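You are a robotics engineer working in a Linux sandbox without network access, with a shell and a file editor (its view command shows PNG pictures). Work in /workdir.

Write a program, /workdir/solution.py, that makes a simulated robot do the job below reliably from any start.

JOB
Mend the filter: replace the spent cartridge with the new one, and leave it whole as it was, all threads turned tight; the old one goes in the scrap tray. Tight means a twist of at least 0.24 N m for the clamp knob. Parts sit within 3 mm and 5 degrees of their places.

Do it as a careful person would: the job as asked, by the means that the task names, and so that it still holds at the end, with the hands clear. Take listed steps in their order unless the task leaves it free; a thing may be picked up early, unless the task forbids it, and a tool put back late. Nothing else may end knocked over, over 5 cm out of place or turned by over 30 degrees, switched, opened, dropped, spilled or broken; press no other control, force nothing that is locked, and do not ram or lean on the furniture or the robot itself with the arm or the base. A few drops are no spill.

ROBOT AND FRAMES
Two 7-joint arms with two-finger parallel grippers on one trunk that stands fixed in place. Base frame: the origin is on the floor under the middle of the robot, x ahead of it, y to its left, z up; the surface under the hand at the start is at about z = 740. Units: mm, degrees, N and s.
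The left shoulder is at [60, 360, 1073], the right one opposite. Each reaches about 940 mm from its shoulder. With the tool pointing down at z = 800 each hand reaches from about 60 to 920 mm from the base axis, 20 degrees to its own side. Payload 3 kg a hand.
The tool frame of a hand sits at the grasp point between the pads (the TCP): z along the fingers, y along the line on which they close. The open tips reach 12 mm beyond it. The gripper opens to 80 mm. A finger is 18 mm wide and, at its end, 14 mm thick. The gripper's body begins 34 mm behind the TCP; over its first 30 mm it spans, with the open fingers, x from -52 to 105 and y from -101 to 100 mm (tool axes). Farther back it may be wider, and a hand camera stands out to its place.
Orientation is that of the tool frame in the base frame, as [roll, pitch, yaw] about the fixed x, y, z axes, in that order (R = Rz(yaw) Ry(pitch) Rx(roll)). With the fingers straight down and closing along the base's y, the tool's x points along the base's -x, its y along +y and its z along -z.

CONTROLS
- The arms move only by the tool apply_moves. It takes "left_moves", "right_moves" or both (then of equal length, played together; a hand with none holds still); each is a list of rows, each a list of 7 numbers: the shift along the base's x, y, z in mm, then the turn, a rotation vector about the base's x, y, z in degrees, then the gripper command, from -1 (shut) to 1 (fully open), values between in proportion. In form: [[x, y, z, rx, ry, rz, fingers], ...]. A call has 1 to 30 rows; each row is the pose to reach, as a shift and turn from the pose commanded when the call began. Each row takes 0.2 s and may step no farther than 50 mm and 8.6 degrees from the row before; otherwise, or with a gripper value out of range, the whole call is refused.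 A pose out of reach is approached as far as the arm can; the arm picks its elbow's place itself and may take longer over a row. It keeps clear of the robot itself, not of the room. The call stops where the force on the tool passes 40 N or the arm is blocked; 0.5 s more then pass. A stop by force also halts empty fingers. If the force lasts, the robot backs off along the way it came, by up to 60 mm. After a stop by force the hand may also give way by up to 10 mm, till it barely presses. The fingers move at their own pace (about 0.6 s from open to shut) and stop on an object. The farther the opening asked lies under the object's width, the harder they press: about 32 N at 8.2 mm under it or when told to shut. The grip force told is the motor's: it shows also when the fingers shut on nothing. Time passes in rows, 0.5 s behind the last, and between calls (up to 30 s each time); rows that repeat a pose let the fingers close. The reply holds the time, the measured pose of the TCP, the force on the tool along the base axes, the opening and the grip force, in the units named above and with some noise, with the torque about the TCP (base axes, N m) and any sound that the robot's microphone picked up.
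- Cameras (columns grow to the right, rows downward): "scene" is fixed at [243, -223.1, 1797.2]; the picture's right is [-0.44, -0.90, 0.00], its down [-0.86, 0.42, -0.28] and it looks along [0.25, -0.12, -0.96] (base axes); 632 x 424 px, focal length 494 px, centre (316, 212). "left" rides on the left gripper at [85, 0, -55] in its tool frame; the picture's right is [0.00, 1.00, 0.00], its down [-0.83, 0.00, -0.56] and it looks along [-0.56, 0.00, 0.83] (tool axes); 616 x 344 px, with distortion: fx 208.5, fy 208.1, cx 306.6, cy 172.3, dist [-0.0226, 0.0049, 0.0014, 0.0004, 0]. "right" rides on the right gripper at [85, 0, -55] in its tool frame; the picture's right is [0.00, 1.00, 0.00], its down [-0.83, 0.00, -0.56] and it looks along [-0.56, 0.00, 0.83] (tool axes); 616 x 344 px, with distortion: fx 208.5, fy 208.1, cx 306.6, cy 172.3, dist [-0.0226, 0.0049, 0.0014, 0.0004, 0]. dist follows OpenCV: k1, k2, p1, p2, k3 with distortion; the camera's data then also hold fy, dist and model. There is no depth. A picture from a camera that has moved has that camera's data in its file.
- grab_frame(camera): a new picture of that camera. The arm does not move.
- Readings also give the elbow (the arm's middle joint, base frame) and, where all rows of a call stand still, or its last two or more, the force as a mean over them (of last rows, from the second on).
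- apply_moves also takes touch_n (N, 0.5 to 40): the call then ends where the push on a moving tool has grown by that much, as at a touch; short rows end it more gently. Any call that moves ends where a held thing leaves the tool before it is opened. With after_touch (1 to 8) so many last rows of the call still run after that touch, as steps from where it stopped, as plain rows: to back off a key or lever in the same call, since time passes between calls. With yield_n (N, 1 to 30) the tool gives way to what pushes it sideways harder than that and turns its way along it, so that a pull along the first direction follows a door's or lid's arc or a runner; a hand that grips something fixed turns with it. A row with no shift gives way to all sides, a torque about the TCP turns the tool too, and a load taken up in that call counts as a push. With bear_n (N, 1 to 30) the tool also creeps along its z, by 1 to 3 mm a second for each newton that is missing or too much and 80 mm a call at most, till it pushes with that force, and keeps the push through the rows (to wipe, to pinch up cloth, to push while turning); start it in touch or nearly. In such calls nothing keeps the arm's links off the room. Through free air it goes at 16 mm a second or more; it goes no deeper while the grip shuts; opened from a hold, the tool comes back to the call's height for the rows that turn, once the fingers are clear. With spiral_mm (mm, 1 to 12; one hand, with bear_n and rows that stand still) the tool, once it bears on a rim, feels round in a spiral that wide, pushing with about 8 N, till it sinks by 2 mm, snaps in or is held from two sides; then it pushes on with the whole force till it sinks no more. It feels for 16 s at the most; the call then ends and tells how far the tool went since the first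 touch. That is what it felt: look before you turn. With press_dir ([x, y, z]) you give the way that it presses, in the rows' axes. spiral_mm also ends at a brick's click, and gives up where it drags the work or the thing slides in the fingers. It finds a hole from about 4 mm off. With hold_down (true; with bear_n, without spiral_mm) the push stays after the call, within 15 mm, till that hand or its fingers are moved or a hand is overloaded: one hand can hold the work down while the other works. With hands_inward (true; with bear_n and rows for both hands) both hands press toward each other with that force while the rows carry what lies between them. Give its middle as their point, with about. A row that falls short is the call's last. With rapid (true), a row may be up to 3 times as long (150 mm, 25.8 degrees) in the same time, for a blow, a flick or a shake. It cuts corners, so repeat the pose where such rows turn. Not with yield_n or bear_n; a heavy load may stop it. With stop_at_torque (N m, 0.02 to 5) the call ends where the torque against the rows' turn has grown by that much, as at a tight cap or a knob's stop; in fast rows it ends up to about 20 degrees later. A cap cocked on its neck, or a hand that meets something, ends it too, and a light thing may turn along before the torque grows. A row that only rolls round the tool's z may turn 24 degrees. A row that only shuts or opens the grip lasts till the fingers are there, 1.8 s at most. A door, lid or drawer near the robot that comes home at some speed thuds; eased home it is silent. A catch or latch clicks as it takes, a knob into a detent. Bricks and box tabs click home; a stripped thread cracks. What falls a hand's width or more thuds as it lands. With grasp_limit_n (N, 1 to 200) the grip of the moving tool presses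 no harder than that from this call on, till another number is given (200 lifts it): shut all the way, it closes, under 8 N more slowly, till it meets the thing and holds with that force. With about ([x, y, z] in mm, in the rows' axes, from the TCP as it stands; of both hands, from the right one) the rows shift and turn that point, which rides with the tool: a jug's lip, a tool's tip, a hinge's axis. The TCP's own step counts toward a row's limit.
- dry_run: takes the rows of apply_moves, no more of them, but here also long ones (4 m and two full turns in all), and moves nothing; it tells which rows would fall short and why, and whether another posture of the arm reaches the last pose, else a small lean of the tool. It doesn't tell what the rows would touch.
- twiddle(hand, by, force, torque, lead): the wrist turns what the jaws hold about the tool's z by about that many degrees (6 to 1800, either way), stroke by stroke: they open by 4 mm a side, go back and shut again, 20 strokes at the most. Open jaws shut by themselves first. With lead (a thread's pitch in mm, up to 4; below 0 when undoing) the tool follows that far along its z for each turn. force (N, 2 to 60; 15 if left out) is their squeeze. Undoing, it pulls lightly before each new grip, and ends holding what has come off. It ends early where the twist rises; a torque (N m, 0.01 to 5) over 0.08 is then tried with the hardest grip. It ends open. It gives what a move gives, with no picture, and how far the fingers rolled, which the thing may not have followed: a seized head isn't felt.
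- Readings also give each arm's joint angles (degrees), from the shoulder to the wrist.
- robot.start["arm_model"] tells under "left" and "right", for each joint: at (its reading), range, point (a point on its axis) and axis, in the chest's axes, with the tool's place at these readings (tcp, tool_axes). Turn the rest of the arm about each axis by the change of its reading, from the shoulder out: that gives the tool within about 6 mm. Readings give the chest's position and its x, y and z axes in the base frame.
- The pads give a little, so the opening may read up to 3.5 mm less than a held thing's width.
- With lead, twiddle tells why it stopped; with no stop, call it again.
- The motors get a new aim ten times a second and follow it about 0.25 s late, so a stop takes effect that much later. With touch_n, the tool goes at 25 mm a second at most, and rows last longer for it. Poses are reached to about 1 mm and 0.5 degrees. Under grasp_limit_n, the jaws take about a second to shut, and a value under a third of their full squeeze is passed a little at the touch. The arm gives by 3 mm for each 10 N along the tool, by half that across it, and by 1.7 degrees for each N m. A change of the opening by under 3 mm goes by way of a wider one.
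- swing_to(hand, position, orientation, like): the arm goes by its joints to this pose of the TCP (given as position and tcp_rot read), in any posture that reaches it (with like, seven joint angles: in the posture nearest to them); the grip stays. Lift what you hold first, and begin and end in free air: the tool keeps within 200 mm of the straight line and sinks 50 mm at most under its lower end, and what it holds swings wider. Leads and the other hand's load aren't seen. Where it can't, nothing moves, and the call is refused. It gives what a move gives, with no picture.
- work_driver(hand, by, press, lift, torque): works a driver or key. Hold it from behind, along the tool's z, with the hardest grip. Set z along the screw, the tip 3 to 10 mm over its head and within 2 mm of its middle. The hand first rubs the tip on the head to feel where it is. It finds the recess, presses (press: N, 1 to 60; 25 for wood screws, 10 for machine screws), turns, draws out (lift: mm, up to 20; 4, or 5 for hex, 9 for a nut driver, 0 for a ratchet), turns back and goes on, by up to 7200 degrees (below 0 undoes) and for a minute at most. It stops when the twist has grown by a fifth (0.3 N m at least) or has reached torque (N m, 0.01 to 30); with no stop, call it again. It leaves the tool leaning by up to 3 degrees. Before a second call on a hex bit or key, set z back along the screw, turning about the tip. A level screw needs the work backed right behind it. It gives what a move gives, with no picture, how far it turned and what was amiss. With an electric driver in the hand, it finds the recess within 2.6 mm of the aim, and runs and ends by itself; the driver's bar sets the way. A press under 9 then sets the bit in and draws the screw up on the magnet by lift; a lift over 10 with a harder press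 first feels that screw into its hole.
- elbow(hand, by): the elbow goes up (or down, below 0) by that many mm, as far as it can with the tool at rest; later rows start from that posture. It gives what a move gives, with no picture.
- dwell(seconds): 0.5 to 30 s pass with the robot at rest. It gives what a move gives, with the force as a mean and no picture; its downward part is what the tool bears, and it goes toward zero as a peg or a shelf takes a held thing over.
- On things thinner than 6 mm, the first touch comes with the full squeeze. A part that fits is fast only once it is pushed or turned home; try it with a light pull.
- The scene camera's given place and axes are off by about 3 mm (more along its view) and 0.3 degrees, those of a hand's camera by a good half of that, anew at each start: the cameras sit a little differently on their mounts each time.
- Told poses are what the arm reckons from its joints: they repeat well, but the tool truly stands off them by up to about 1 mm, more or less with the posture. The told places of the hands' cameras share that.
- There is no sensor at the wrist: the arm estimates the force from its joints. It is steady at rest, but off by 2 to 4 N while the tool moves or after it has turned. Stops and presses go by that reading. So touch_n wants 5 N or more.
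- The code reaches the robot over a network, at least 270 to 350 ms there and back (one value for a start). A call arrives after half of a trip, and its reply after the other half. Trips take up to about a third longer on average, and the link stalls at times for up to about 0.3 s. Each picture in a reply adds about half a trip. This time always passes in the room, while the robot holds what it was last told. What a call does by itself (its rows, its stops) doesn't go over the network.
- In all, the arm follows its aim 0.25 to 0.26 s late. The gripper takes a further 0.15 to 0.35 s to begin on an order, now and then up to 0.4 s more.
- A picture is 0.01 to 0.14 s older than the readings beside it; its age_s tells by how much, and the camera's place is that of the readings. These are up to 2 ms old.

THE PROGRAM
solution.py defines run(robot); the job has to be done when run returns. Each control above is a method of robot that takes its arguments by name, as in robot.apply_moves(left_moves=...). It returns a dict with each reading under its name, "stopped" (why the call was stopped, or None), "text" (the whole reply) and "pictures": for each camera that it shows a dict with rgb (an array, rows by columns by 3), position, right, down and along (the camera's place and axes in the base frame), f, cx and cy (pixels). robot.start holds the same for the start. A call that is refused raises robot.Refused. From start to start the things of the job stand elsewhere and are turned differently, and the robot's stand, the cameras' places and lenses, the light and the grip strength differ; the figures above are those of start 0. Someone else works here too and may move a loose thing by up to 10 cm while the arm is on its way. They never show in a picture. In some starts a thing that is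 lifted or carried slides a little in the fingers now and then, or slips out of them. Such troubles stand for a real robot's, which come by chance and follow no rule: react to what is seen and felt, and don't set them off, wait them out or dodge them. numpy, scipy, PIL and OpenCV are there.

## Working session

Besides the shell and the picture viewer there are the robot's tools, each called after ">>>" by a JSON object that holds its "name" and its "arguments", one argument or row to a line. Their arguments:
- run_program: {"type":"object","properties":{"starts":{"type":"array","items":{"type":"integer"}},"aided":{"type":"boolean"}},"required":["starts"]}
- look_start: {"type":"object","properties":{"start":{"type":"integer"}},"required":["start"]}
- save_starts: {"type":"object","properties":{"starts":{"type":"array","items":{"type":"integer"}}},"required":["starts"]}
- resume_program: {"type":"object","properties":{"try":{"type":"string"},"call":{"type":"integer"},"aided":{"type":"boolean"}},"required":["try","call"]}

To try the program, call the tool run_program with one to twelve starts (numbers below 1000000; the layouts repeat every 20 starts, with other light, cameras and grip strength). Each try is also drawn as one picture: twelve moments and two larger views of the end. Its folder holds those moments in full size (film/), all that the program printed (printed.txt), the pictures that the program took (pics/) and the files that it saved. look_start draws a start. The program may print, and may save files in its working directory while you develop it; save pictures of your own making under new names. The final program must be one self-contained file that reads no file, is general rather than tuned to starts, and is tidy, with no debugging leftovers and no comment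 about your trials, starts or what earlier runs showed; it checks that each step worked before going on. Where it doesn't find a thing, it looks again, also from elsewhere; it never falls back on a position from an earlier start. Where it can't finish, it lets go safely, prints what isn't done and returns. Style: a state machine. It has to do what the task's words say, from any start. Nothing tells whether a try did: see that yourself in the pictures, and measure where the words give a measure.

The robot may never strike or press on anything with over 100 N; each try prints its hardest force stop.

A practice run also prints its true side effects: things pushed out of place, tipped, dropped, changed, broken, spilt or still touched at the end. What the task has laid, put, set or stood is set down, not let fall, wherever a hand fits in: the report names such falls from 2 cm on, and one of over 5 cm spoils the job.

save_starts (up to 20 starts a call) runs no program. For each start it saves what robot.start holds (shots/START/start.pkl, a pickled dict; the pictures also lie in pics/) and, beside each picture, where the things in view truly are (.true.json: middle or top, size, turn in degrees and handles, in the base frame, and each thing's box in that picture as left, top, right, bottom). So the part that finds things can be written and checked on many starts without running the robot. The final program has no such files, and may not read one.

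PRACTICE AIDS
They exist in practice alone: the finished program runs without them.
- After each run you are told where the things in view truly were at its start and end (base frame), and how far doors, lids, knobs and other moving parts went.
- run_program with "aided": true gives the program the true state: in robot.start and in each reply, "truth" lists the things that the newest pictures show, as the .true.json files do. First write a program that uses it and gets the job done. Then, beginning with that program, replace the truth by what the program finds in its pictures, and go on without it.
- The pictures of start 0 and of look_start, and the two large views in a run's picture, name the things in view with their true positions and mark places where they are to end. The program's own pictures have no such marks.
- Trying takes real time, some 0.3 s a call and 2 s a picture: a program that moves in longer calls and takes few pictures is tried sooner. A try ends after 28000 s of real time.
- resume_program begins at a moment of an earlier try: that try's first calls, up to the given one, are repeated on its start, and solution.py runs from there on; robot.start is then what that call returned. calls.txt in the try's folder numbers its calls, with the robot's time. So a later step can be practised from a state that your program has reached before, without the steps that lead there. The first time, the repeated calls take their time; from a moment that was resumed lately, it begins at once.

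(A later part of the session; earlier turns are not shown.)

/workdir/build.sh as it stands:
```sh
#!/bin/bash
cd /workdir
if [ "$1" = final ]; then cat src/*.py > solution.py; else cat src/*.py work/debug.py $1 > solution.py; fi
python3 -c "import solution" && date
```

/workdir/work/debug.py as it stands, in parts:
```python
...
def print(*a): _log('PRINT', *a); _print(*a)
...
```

```bash
cd /workdir && cat work/debug.py work/ed.py work/dev.py work/sum.sh work/seg.sh; ls runs | tail -20; ls work
```

```text
# ======== development logging only ========
import functools as _ft, traceback as _tb
np.set_printoptions(precision=2, suppress=True, linewidth=200)
_LOG = []; _T = []; _LAST = {}
_NAMES = {'clamp knob': 'clamp knob', 'housing': 'filter housing', 'pressure disc': 'pressure disc', 'spent cartridge': 'spent cartridge', 'new cartridge': 'new cartridge', 'closed filter': 'filter housing'}
_S = {'truth': [], 't': 0, 'n': 0, 'pic': 0}
def _log(*a): _LOG.append('%3d %5.1f ' % (_S['n'], _S['t']) + ' '.join(str(x) for x in a))
def _true(part):
    for t in _S['truth']:
        if t['name'] == _NAMES[part.name]: return 'TRUE %s foot %s tilt %s' % (t['centre'], t['foot_top_z'][0], t['tilt'])
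    return ''
_print = print
def print(*a): _log('PRINT', *a); _print(*a)
class _Robot:
    def __init__(s, r): s.r = r; s.start = r.start; s.Refused = r.Refused; _S['truth'] = r.start.get('truth', [])
    def __getattr__(s, name):
        def f(**kw):
            rep = getattr(s.r, name)(**kw)
            _S['n'] += 1; _S['t'] = rep.get('time', _S['t']); _S['truth'] = rep.get('truth', _S['truth'])
            if name == 'grab_frame': _S['pic'] += 1; _log('  pic #%d' % _S['pic'], rep.get('right_position', '')); _T.append(_S['truth'])
            elif 'right_position' in rep:
                k = 'left' if 'left_moves' in kw or kw.get('hand') == 'left' else 'right'
                extra = [x[:170] for x in rep['text'].split('\n') if not x.startswith(('left', 'right', 'chest', 'time'))]
                rows = kw.get(k + '_moves')
                job = _S.get('job'); held = job and job.arm.load
                _log('  mv', name if not rows else '%d' % len(rows), k[0], rep[k + '_position'], rep[k + '_tcp_rot'], 'F', rep[k + '_force'], 'gap', rep[k + '_finger_gap'], rep[k + '_gripper_force'], 'q', [round(q) for q in rep[k + '_joint angles']], 'el', round(rep[k + '_elbow'][1]), ' | '.join(extra).replace("(right hand): the force on the tool changed by as much as was asked; the commanded pose now", "TOUCH"), _true(held) if held else '')
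            job = _S.get('job')
            for t in _S['truth']:
                if 'centre' not in t or t['name'] not in [*_NAMES.values(), 'scrap tray', 'water filter leaflet']: continue
                c = np.array(t.get('centre') or t.get('top') or [0, 0, 0], float)
                if t['name'] in _LAST and np.linalg.norm(c - _LAST[t['name']]) > 4 and not (job and job.arm.load and _NAMES[job.arm.load.name] == t['name']): _log('MOVED', t['name'], _LAST[t['name']], '->', c, t.get('tilt'))
                _LAST[t['name']] = c
            return rep
        return f
def _wrap(name, fmt):
    f = globals()[name]
    def g(*a, **k):
        r = f(*a, **k); _log(' ', name, fmt(r, *a, **k)); return r
    globals()[name] = g
_wrap('locate', lambda r, v, part, around, reach, *a, **k: '%s reach %d -> %s %.2f %s' % (part.name, reach, r[0] and '%s %s' % (r[0].foot, r[0].axis), r[1], _true(part)))
def _fh(r, v, part, *a):
    p, R, _ = v.hand
    if r is None: return 'NONE ' + _true(part)
    r = (r, float(r is a[0]))
    return '%s foot %s swing %.1f roll %.1f same %d centre %s %s' % (part.name, r[0].foot, np.degrees(np.arctan2(r[0].axis[0], -r[0].axis[2])), np.degrees(np.arcsin(r[0].axis[1])), r[1], p + R @ r[0].point(part.height / 2), _true(part))
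_wrap('locate_held', _fh)
_wrap('locate_tray', lambda r, *a, **k: '%s %s' % (r, [(t['top'], t['yaw']) for t in _S['truth'] if t['name'] == 'scrap tray' and 'top' in t]))
def _wrapm(name, show=False):
    f = getattr(Job, name)
    @_ft.wraps(f)
    def g(self, *a, **k):
        _S['job'] = self
        if not show: _log('STATE', name, self.plan and (self.part.name, self.goal))
        r = f(self, *a, **k)
        if show: _log(' ', name, r)
        if name == 'calibrate': _log('  CAL', self.rod, self.arm.mount_error, _true(CLOSED))
        return r
    setattr(Job, name, g)
for _n in 'find_filter survey calibrate take unscrew lift put_on_bench put_in_tray set_down fit check_seat screw_on start_thread run_down tighten finish recover stand_up take_fallen inspect give_up turn_over'.split():
    if hasattr(Job, _n): _wrapm(_n)
for _n in 'free_spot seat_error'.split():
    if hasattr(Job, _n): _wrapm(_n, True)
_run = run
def run(robot):
    try:
        _run(_Robot(robot))
    except Exception:
        print(_tb.format_exc())
    finally:
        import json; json.dump(_T, open('truths.json', 'w'))
        open('log.txt', 'w').write('\n'.join(_LOG) + '\n')
def sub(f,a,b):
    f='/workdir/'+({'a':'src/a_head.py','b':'src/b_view.py','c':'src/c_find.py','d':'src/d_arm.py','e':'src/e_job.py'}.get(f,f))
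    s=open(f).read(); assert s.count(a)==1,(f,a,s.count(a)); open(f,'w').write(s.replace(a,b))
def block(f,start,end,new):
    """Replace from `start` up to (not including) `end`."""
    f='/workdir/'+({'a':'src/a_head.py','b':'src/b_view.py','c':'src/c_find.py','d':'src/d_arm.py','e':'src/e_job.py'}.get(f,f))
    s=open(f).read(); assert s.count(start)==1,(start,s.count(start)); i=s.index(start); j=s.index(end,i+len(start)) if end else len(s)
    open(f,'w').write(s[:i]+new+s[j:])
import json, glob, os, sys, pickle, copy, time, types
import numpy as np, cv2
from PIL import Image
src = ''.join(open(f).read() for f in sorted(glob.glob('/workdir/src/*.py')))
open('/workdir/work/sol.py','w').write(src)
sys.path.insert(0,'/workdir/work')
from sol import *
import sol
np.set_printoptions(precision=2, suppress=True, linewidth=160)
def loadpic(path):
    d = json.load(open(path[:-4] + '.json')); d['rgb'] = np.array(Image.open(path).convert('RGB')); return d
CAM = np.array([[0,1,0],[-0.8269,0,-0.5623],[-0.5623,0,0.8269]])
def handof(d, gap=80):
    A = np.array([d['right'], d['down'], d['along']])
    R = A.T @ CAM
    return (np.array(d['position']) - R @ [85.1,0,-55.3], R, gap)
def loadview(path, gap=80, err=np.zeros(5)):
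    d = loadpic(path)
    return View(d, handof(d, gap)).remounted(np.array(err,float))
def overlay(view, items, scale=4, pad=25, box=None):
    T = [trace(view, p, q) for p, q in items]
    allp = np.concatenate([t[1][t[3]] if t[3].any() else t[1] for t in T])
    lo = np.maximum(allp.min(0) - pad, 0).astype(int); hi = np.minimum(allp.max(0) + pad, view.rgb.shape[1::-1]).astype(int)
    if box: lo, hi = np.array(box[:2]), np.array(box[2:])
    im = view.rgb[lo[1]:hi[1], lo[0]:hi[0]]
    im = (255 * (im / 255) ** 0.7).astype(np.uint8)
    im = cv2.resize(im, None, fx=scale, fy=scale, interpolation=cv2.INTER_CUBIC)
    for t in T:
        for p in t[1][t[3]]:
            cv2.circle(im, tuple(((p - lo + 0.5) * scale - 0.5).round().astype(int)), 1, (0, 255, 0), -1)
    return im
def sheet(ims, path='/workdir/work/m.png', cols=4, size=None):
    if size: ims=[cv2.resize(i,None,fx=size/max(i.shape[:2]),fy=size/max(i.shape[:2]),interpolation=cv2.INTER_AREA) for i in ims]
    w = max(i.shape[1] for i in ims); h = max(i.shape[0] for i in ims)
    W = np.zeros((h * ((len(ims) + cols - 1) // cols), w * cols, 3), np.uint8)
    for k, i in enumerate(ims):
        W[(k // cols) * h:(k // cols) * h + i.shape[0], (k % cols) * w:(k % cols) * w + i.shape[1]] = i
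    Image.fromarray(W).save(path)
def starttruth(s):
    T={}
    for c in ['scene','left','right']:
        for t in json.load(open(f'/workdir/shots/{s}/pics/000_{c}.true.json'))['things']:
            T.setdefault(t['name'],t)
    return T
import re, ast
def runviews(run):
    """Views of a try, by picture number in its log, with the hand's real pose and the calibration."""
    run = sorted(glob.glob(f'/workdir/runs/{run}*'))[0]
    files = sorted(f for f in glob.glob(run + '/pics/*_right.png') if not f.endswith('000_right.png'))
    out, hand, err = {}, None, np.zeros(5)
    for line in open(run + '/log.txt'):
        m = re.search(r' mv \S+ r (\[.*?\]) (\[.*?\]) F .*? gap (\S+)', line)
        if m: hand = (np.array(ast.literal_eval(m[1])), Rotation.from_euler('xyz', ast.literal_eval(m[2]), degrees=True).as_matrix(), float(m[3]))
        m = re.search(r'CAL \[.*?\] \[(.*?)\]', line)
        if m: err = np.array(m[1].split(), float)
        m = re.search(r'pic #(\d+)', line)
        if m: out[int(m[1])] = (files[int(m[1]) - 1], hand, err)
    class L(dict):
        def __call__(s, k):
            f, h, e = s[k]; d = loadpic(f); return View(d, handof(d, h[2])).remounted(e)
    return L(out)
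PARTS={p.name:p for p in (KNOB,HOUSING,DISC,SPENT,NEW)}
TNAME=lambda p:'filter housing' if p.name in('housing','closed filter') else p.name
def heldset(prefixes):
    """(run, pic, part, reference view, view, true slide in the tool's axes, true tilt)"""
    for pre in prefixes:
      for d in sorted(glob.glob(f'/workdir/runs/{pre}*')):
        V=runviews(os.path.basename(d)+'/../'+os.path.basename(d)+'/.' if 0 else os.path.basename(d)); T=json.load(open(d+'/truths.json'))
        state=None
        for line in open(d+'/log.txt'):
            m=re.search(r"STATE (\w+) \('(.*?)'",line)
            if m: state,part=m[1],PARTS[m[2]]
            m=re.search(r'pic #(\d+)',line)
            if m:
                k=int(m[1])
                if state=='lift': ref=k
            if 'locate_held' in line:
                a,b=V(ref),V(k); c=[]
                for v,i in ((a,ref),(b,k)):
                    t=[t for t in T[i-1] if t['name']==TNAME(part)]
                    if t: c.append(v.hand[1].T@(np.array(t[0]['centre'])-v.hand[0])); tilt=t[0]['tilt']
                if len(c)==2: yield os.path.basename(d),k,part,a,b,c[1]-c[0],tilt
#!/bin/bash
# sum.sh RUNPREFIX [pattern] [max lines per run]
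P=${2:-"MOVED|PRINT|CAL|same 0|NONE|twiddle"}
for d in /workdir/runs/$1*; do echo "== $(basename $d)"; grep -E "$P" $d/log.txt | sed -E 's/ q \[.*el -?[0-9]+//; s/ +/ /g; s/locate_held/held/; s/the twist at the wrist rose to the//' | cut -c1-170 | head -${3:-25}; done
#!/bin/bash
# seg.sh RUN from to  (call numbers)
awk -v a=$2 -v b=$3 '$1>=a && $1<=b' /workdir/runs/$1/log.txt | sed -E 's/ el -?[0-9]+//; s/ +/ /g; s/, /,/g; s/\.0([],])/\1/g; s/locate_held/held/; s/the commanded pose.*TRUE/TRUE/; s/TOUCH[^T]*/TOUCH /' | { if [ -z "$4" ]; then sed -E 's/ q \[[^]]*\]//'; else cat; fi; } | cut -c1-${W:-200} | head -70
006_start1
006_start2
007_start3
008_start3
009_start4
010_start2
010_start3
010_start5
010_start6
010_start7
010_start8
011_start10
011_start11
011_start12
011_start13
011_start14
011_start15
011_start16
011_start9
012_start2
debug.py
dev.py
e1.py
e2.py
e3.py
e4.py
e5.py
e6.py
e7.py
ed.py
h1.py
h2.py
h3.py
h4.py
h5.py
h6.py
lib0.py
m.png
m0.png
m1.png
m2.png
mont.py
s1.py
seg.sh
sheet.png
sol.py
sum.sh
t1.py
t2.py
t3.py
t4.py
t5.py
x_probe.py
```

```bash
cd /workdir && ./build.sh final && cp solution.py work/solution_v1.py && cp -r src work/src_v1 && cat work/x_probe.py | head -60; ls runs/011_start12 runs/011_start12/pics | head -60
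```

```text
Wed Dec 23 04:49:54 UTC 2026

def _run(robot):
    job = Job(robot); a = job.arm
    job.find_filter()
    print(robot.start['arm_model']['right'])
    a.fingers(36)
    spot = np.array([520., 40.])
    for yaw, leans in ((0, (20, 30, 40, 50)), (179, (40, 50, 60, 70))):
        a.move(at(spot, 1000), upright(yaw))
        for lean in leans:
            R = turn([0, -lean, 0]) @ upright(yaw)
            s, c = np.sin(np.radians(lean)), np.cos(np.radians(lean))
            h = max((105 if yaw == 0 else 52) * s - 34 * c, 15)
            a.move(at(spot, 860), R)
            a.move(at(spot, BENCH + h + 18))
            t = a.feel(-60, step=2.0, force=6.0)
            print('PROBE yaw', yaw, 'lean', lean, 'box says', round(h, 1), 'touch', t, round(a.place[2] - BENCH, 1), 'tips', round(12 * c + 9 * s, 1), a.reading('joint angles'), a.reading('wrist_torque'))
            a.move(at(spot, 860))
        a.move(at(spot, 1000), upright(yaw))
    first = True
    for xy in ((380, -150), (450, -450), (520, 0), (600, -300), (680, -80)):
        a.move(at(xy, 1000), upright(0))
        out = []
        for side in (1, -1):
            for d in range(0, 360, 45):
                # hand displaced toward d; side 1: camera high
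                yaw = (d + (0 if side == 1 else 180) + 100) % 360 - 100
                R1 = upright(yaw); R2 = turn(45 * np.array([-np.sin(np.radians(d)), np.cos(np.radians(d)), 0])) @ R1
                rv = lambda R: list(Rotation.from_matrix(R @ a.aim_axes.T).as_rotvec(degrees=True))
                rows = [[0, 0, 0, *rv(upright(yaw / 2)), 0], [0, 0, 0, *rv(R1), 0], [0, 0, 0, *rv(R2), 0], [0, 0, -235 if side == 1 else -170, *rv(R2), 0]]
                r = robot.dry_run(right_moves=rows)
                if first: print({k: v for k, v in r.items() if k != 'truth'}); first = False
                print('DRY', xy, side, d, r['text'][:260].replace('\n', ' | '))
runs/011_start12:
calls.txt
film
film.png
log.txt
pics
printed.txt
solution.py
truths.json

runs/011_start12/pics:
000_left.json
000_left.png
000_right.json
000_right.png
000_scene.json
000_scene.png
005_right.json
005_right.png
007_right.json
007_right.png
011_right.json
011_right.png
015_right.json
015_right.png
018_right.json
018_right.png
022_right.json
022_right.png
097_right.json
097_right.png
103_right.json
103_right.png
110_right.json
110_right.png
117_right.json
117_right.png
120_right.json
120_right.png
126_right.json
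126_right.png
133_right.json
133_right.png
136_right.json
136_right.png
143_right.json
143_right.png
150_right.json
150_right.png
153_right.json
153_right.png
159_right.json
159_right.png
162_right.json
162_right.png
165_right.json
165_right.png
169_right.json
169_right.png
172_right.json
```

View /workdir/runs/011_start12/film.png

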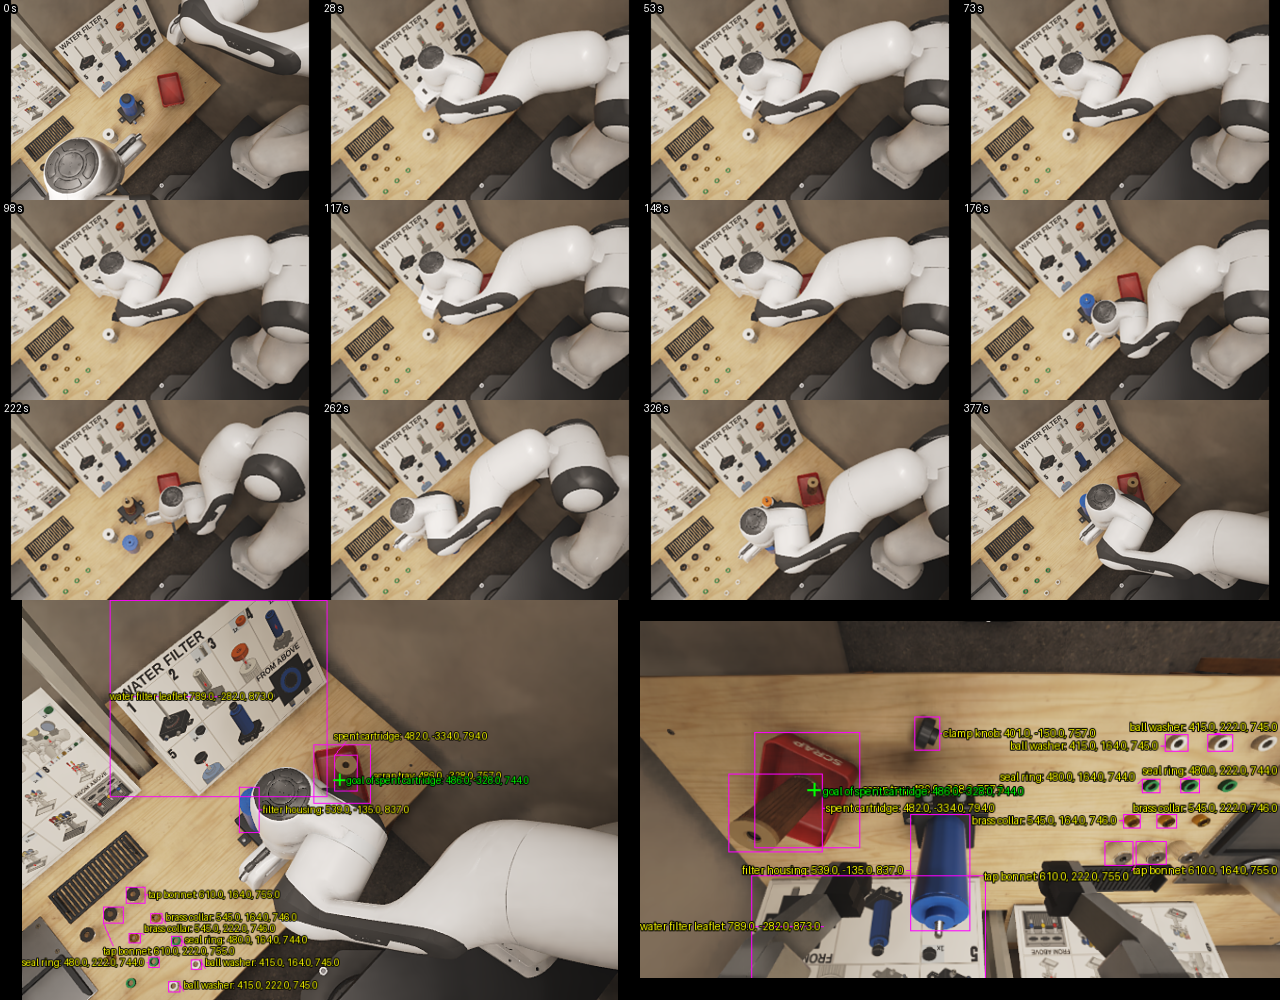

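```bash
cd /workdir && tail -25 runs/011_start12/log.txt | cut -c1-260; python3 -c "
import json; T=json.load(open('runs/011_start12/truths.json')); 
for t in T[-1]: print(t)"
```

```text
189 357.1 STATE take ('clamp knob', 'rod')
190 359.6   mv 5 r [406.2, -119.4, 956.9] [179.9, 0.0, -180.0] F [-0.1, 1.5, -1.1] gap 54.9 0.0 q [-19, -19, 55, 149, 23, 44, 18] el -277  
191 359.6   pic #34 
191 359.6   locate clamp knob reach 0 -> [ 406.43 -118.48  740.  ] [0. 0. 1.] 0.81 TRUE [406.0, -118.0, 751.0] foot 740.0 tilt 0
191 359.6   locate clamp knob reach 0 -> [ 406.43 -118.5   740.  ] [0. 0. 1.] 0.81 TRUE [406.0, -118.0, 751.0] foot 740.0 tilt 0
191 359.6   locate spent cartridge reach 0 -> [ 483.23 -335.06  744.  ] [0. 0. 1.] 0.77 TRUE [482.0, -334.0, 794.0] foot 744.0 tilt 0
192 362.6   mv 6 r [406.4, -118.7, 806.6] [180.0, -0.2, -179.9] F [0.3, 1.9, -0.3] gap 54.9 0.1 q [-14, 19, 42, 149, -38, 21, 62] el -347  
193 362.6   pic #35 
193 362.6   locate clamp knob reach 0 -> [ 407.17 -117.82  740.  ] [0. 0. 1.] 0.58 TRUE [406.0, -118.0, 751.0] foot 740.0 tilt 0
194 364.5   mv 1 r [407.4, -117.3, 782.4] [180.0, -0.2, -179.9] F [0.6, 1.9, 0.8] gap 54.9 0.2 q [-8, 24, 35, 147, -45, 19, 68] el -341  
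195 366.8   mv 7 r [407.3, -117.5, 755.7] [180.0, -0.2, 180.0] F [0.4, -0.5, -0.7] gap 54.9 0.1 q [-3, 28, 28, 145, -52, 16, 73] el -332  
196 368.8   mv 1 r [407.3, -117.8, 755.6] [180.0, -0.2, 180.0] F [0.2, -1.1, -0.6] gap 33.8 33.5 q [-3, 28, 28, 145, -52, 16, 73] el -332  
196 368.8 STATE lift ('clamp knob', 'rod')
197 368.8   pic #36 
197 368.8 STATE fit ('clamp knob', 'rod')
198 371.8   mv 8 r [405.7, -118.2, 922.9] [179.8, 0.3, -179.8] F [-1.3, -3.3, -0.3] gap 0.0 25.9 q [-25, -13, 62, 151, 20, 37, 20] el -279 stopped in row 8 (right hand): the held thing left the tool; the commanded pose is now the measured one TRUE [401.0, -150
198 371.8 STATE recover ('clamp knob', 'rod')
198 371.8 PRINT the clamp knob slipped out of the fingers
199 373.4   mv 1 r [407.2, -118.6, 922.3] [179.8, 0.2, -179.9] F [-0.4, -2.7, -0.3] gap 79.7 0.0 q [-25, -13, 62, 151, 20, 37, 20] el -280  
200 374.7   mv 2 r [407.5, -118.3, 956.0] [179.8, 0.2, -179.9] F [0.6, -3.1, -1.9] gap 79.7 0.1 q [-20, -19, 57, 149, 24, 44, 17] el -274  
201 375.8   mv 1 r [405.9, -118.2, 957.1] [179.8, 0.2, -179.9] F [0.5, -4.1, -1.7] gap 79.7 0.1 q [-20, -20, 57, 149, 24, 44, 17] el -273  
202 375.8   pic #37 
202 375.8   locate clamp knob reach 130 -> [ 400.74 -154.53  740.  ] [0. 0. 1.] 0.49 TRUE [401.0, -150.0, 757.0] foot 733.0 tilt 90
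202 375.8   locate clamp knob reach 400 -> [ 564.6  -110.24  757.6 ] [-0.06  1.    0.  ] 0.75 TRUE [401.0, -150.0, 757.0] foot 733.0 tilt 90
202 375.8 PRINT not done: the clamp knob lies on its side
{'name': 'new cartridge', 'centre': [540.0, -135.0, 828.0], 'size': [46.0, 46.0, 100.0], 'yaw': -136.0, 'tilt': 0, 'foot_top_z': [778.0, 878.0]}
{'name': 'filter housing', 'centre': [539.0, -135.0, 837.0], 'size': [60.0, 58.0, 135.0], 'yaw': -96.0, 'tilt': 0, 'foot_top_z': [770.0, 905.0]}
{'name': 'clamp knob', 'centre': [401.0, -150.0, 757.0], 'size': [36.0, 34.0, 22.0], 'yaw': 154.0, 'tilt': 90, 'foot_top_z': [733.0, 782.0]}
{'name': 'spent cartridge', 'centre': [482.0, -334.0, 794.0], 'size': [46.0, 46.0, 100.0], 'yaw': -90.0, 'tilt': 0, 'foot_top_z': [744.0, 844.0]}
{'name': 'scrap tray', 'top': [486.0, -328.0, 744.0], 'size': [92.0, 142.0], 'yaw': 57.0}
{'name': 'scrap tray', 'centre': [486.0, -328.0, 757.0], 'size': [100.0, 150.0, 35.0], 'yaw': -123.0, 'tilt': 0, 'foot_top_z': [740.0, 775.0]}
{'name': 'ball washer', 'centre': [415.0, 164.0, 745.0], 'size': [19.0, 18.0, 10.0], 'yaw': 90.0, 'tilt': 0, 'foot_top_z': [740.0, 750.0]}
{'name': 'seal ring', 'centre': [480.0, 164.0, 744.0], 'size': [19.0, 18.0, 8.0], 'yaw': 90.0, 'tilt': 0, 'foot_top_z': [740.0, 748.0]}
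{'name': 'brass collar', 'centre': [545.0, 164.0, 746.0], 'size': [19.0, 18.0, 12.0], 'yaw': 90.0, 'tilt': 0, 'foot_top_z': [740.0, 752.0]}
{'name': 'ball washer', 'centre': [415.0, 222.0, 745.0], 'size': [19.0, 18.0, 10.0], 'yaw': 90.0, 'tilt': 0, 'foot_top_z': [740.0, 750.0]}
{'name': 'tap bonnet', 'centre': [610.0, 164.0, 755.0], 'size': [30.0, 30.0, 30.0], 'yaw': 90.0, 'tilt': 0, 'foot_top_z': [740.0, 769.0]}
{'name': 'seal ring', 'centre': [480.0, 222.0, 744.0], 'size': [19.0, 18.0, 8.0], 'yaw': 90.0, 'tilt': 0, 'foot_top_z': [740.0, 748.0]}
{'name': 'brass collar', 'centre': [545.0, 222.0, 746.0], 'size': [19.0, 18.0, 12.0], 'yaw': 90.0, 'tilt': 0, 'foot_top_z': [740.0, 752.0]}
{'name': 'water filter leaflet', 'centre': [789.0, -282.0, 873.0], 'size': [420.0, 193.0, 265.0], 'yaw': -89.0, 'tilt': 0, 'foot_top_z': [740.0, 1005.0]}
{'name': 'tap bonnet', 'centre': [610.0, 222.0, 755.0], 'size': [30.0, 30.0, 30.0], 'yaw': 90.0, 'tilt': 0, 'foot_top_z': [740.0, 769.0]}
```

```bash
cd /workdir && grep -h twiddle runs/011_start{9,10,11,13}/log.txt | sed -E 's/ q \[[^]]*\]//' | cut -c1-420; cat runs/011_start9/printed.txt | tail -30 | cut -c1-250; grep -n "STATE start_thread" -A 32 runs/011_start9/log.txt | sed -E 's/ q \[[^]]*\]//; s/ +/ /g' | cut -c1-190
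```

```text
239 488.5   mv twiddle r [539.2, -384.8, 920.3] [180.0, 0.0, -171.2] F [1.2, -0.2, 1.6] gap 54.0 0.0 el -365 fingers rolled: 437.0 | strokes: 5 | stopped: the twist at the wrist rose to the torque asked for 
221 459.1   mv twiddle r [590.4, -184.9, 918.5] [179.8, 0.0, -101.4] F [0.0, 0.0, -0.8] gap 51.8 0.0 el -331 fingers rolled: 720.0 | strokes: 6 
225 517.5   mv twiddle r [590.4, -185.2, 919.0] [179.9, 0.1, -98.0] F [0.2, 0.2, 0.0] gap 52.8 0.1 el -331 fingers rolled: 720.0 | strokes: 6 
229 549.0   mv twiddle r [590.3, -185.0, 920.9] [179.8, 0.1, -145.6] F [-1.0, -1.0, 1.0] gap 52.2 0.0 el -324 fingers rolled: 276.0 | strokes: 4 | stopped: the twist at the wrist rose to the torque asked for 
266 552.1   mv twiddle r [640.5, -235.1, 920.0] [-180.0, 0.2, -136.4] F [2.8, -1.6, -0.9] gap 52.9 0.0 el -352 fingers rolled: 441.0 | strokes: 5 | stopped: the twist at the wrist rose to the torque asked for 
243 503.2   mv twiddle r [540.9, -134.8, 920.0] [-179.9, 0.3, -102.7] F [-0.4, 0.3, -0.4] gap 54.0 0.2 el -318 fingers rolled: 163.0 | strokes: 4 | stopped: the twist at the wrist rose to the torque asked for 
done
298:204 371.1 STATE start_thread ('clamp knob', 'rod')
299-205 372.4 mv 1 r [539.2, -384.8, 927.8] [-179.9, 0.1, -179.8] F [0.4, -0.7, -0.6] gap 54.7 0.1 el -365 
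300-206 373.4 mv 1 r [539.2, -384.8, 927.8] [-179.9, 0.0, -179.8] F [0.3, -0.4, -0.9] gap 54.7 0.1 el -365 
301-207 374.6 mv 1 r [539.2, -384.8, 927.8] [-179.9, 0.0, -179.8] F [0.2, -0.2, -1.0] gap 45.7 0.0 el -365 
302-208 376.8 mv 7 r [539.6, -385.2, 927.4] [180.0, 0.1, -18.5] F [-0.8, -0.6, -2.6] gap 45.7 0.0 el -365 
303-209 378.8 mv 1 r [539.7, -384.8, 927.7] [-180.0, 0.2, -19.0] F [-1.9, 0.8, -0.6] gap 35.6 11.5 el -365 
304-210 381.8 mv 11 r [539.3, -384.7, 926.9] [-180.0, 0.1, 88.9] F [3.2, -2.0, 3.4] gap 35.6 10.9 el -364 
305-211 383.0 mv 1 r [539.5, -384.6, 925.7] [-179.9, 0.0, 89.2] F [3.4, -0.6, 0.9] gap 46.6 0.1 el -364 
306-212 386.2 mv 11 r [539.7, -385.0, 926.1] [180.0, 0.2, -18.9] F [0.4, -0.5, -1.6] gap 46.6 0.0 el -365 
307-213 388.2 mv 1 r [539.7, -384.8, 926.4] [180.0, 0.1, -19.0] F [2.0, -0.2, -1.3] gap 35.6 10.8 el -365 
308-214 391.3 mv 11 r [539.5, -384.4, 925.3] [179.9, 0.0, 88.7] F [2.7, -1.3, 2.6] gap 35.6 11.1 el -364 
309-215 392.8 mv 1 r [539.5, -384.4, 925.3] [179.8, 0.0, 88.8] F [1.1, -2.1, 2.3] gap 35.3 35.8 el -364 
310-216 394.5 mv 3 r [539.5, -384.4, 925.3] [179.8, 0.0, 88.8] F [-0.2, 0.5, 1.3] gap 35.3 34.8 el -364 stopped in row 3 TOUCH lies on the row's line, as far along as the tool got 
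311-216 394.5 STATE run_down ('clamp knob', 'rod')
312-217 396.5 mv 1 r [539.5, -384.4, 925.3] [179.8, 0.0, 88.8] F [0.5, 0.3, 1.0] gap 46.3 0.1 el -364 
313-218 399.5 mv 11 r [539.9, -385.2, 925.3] [-179.8, -0.1, -18.6] F [-2.2, 1.9, -2.1] gap 46.3 0.2 el -365 
314-219 401.5 mv 1 r [539.6, -384.8, 925.4] [-179.9, -0.1, -19.0] F [-2.0, 2.2, -2.1] gap 35.6 11.2 el -365 
315-220 404.5 mv 11 r [539.8, -384.6, 924.8] [-180.0, -0.1, 88.7] F [3.4, -1.3, 2.7] gap 35.6 11.7 el -364 
316-221 405.9 mv 1 r [539.8, -384.6, 924.8] [-179.9, -0.1, 89.1] F [3.0, -1.5, 2.1] gap 46.6 0.0 el -364 
317-222 408.9 mv 11 r [539.9, -384.9, 924.7] [-179.9, 0.0, -18.6] F [0.4, -0.6, 0.1] gap 46.6 0.0 el -365 
318-223 410.9 mv 1 r [539.8, -384.6, 924.7] [-179.9, 0.0, -19.1] F [-0.2, 0.5, 0.4] gap 35.6 11.0 el -365 
319-224 414.0 mv 11 r [539.7, -384.7, 923.7] [-180.0, 0.1, 88.6] F [1.7, -0.9, 2.3] gap 35.6 11.0 el -364 
320-225 415.4 mv 1 r [539.7, -384.7, 923.7] [179.9, 0.1, 89.0] F [2.5, -2.0, 1.4] gap 46.6 0.0 el -364 
321-226 418.4 mv 11 r [539.9, -384.9, 924.1] [-179.8, -0.1, -18.8] F [-0.7, -1.0, 0.1] gap 46.6 0.1 el -365 
322-227 420.4 mv 1 r [540.0, -384.8, 924.1] [-179.8, -0.1, -19.3] F [0.2, -0.1, 0.2] gap 35.6 11.1 el -365 
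323-228 423.4 mv 11 r [539.7, -384.4, 923.2] [180.0, 0.1, 88.8] F [4.5, 3.3, 2.1] gap 35.6 11.8 el -364 
324-229 424.8 mv 1 r [539.7, -384.4, 923.2] [-179.9, 0.1, 88.7] F [1.9, -0.1, 2.0] gap 46.6 0.0 el -364 
325-230 427.8 mv 11 r [539.1, -384.9, 922.8] [-179.9, 0.1, -18.5] F [-0.9, -1.2, -0.7] gap 46.6 0.1 el -365 
326-231 429.8 mv 1 r [539.3, -384.5, 923.0] [-179.9, 0.1, -19.0] F [-1.3, -0.2, -0.7] gap 35.6 11.0 el -365 
327-232 433.6 mv 11 r [539.5, -385.0, 922.2] [179.9, 0.2, 89.1] F [4.2, -1.1, 3.7] gap 35.6 11.4 el -364 
328-233 435.4 mv 1 r [539.5, -385.0, 922.2] [179.9, 0.2, 89.1] F [4.2, -1.0, 3.7] gap 46.6 0.0 el -364 
329-234 438.4 mv 11 r [539.4, -384.9, 922.1] [-180.0, -0.1, -18.3] F [1.8, -1.0, 0.5] gap 46.6 0.1 el -365 
330-235 440.4 mv 1 r [539.4, -384.7, 922.1] [-180.0, 0.0, -18.8] F [1.1, -0.2, 0.3] gap 35.6 11.1 el -365 
```

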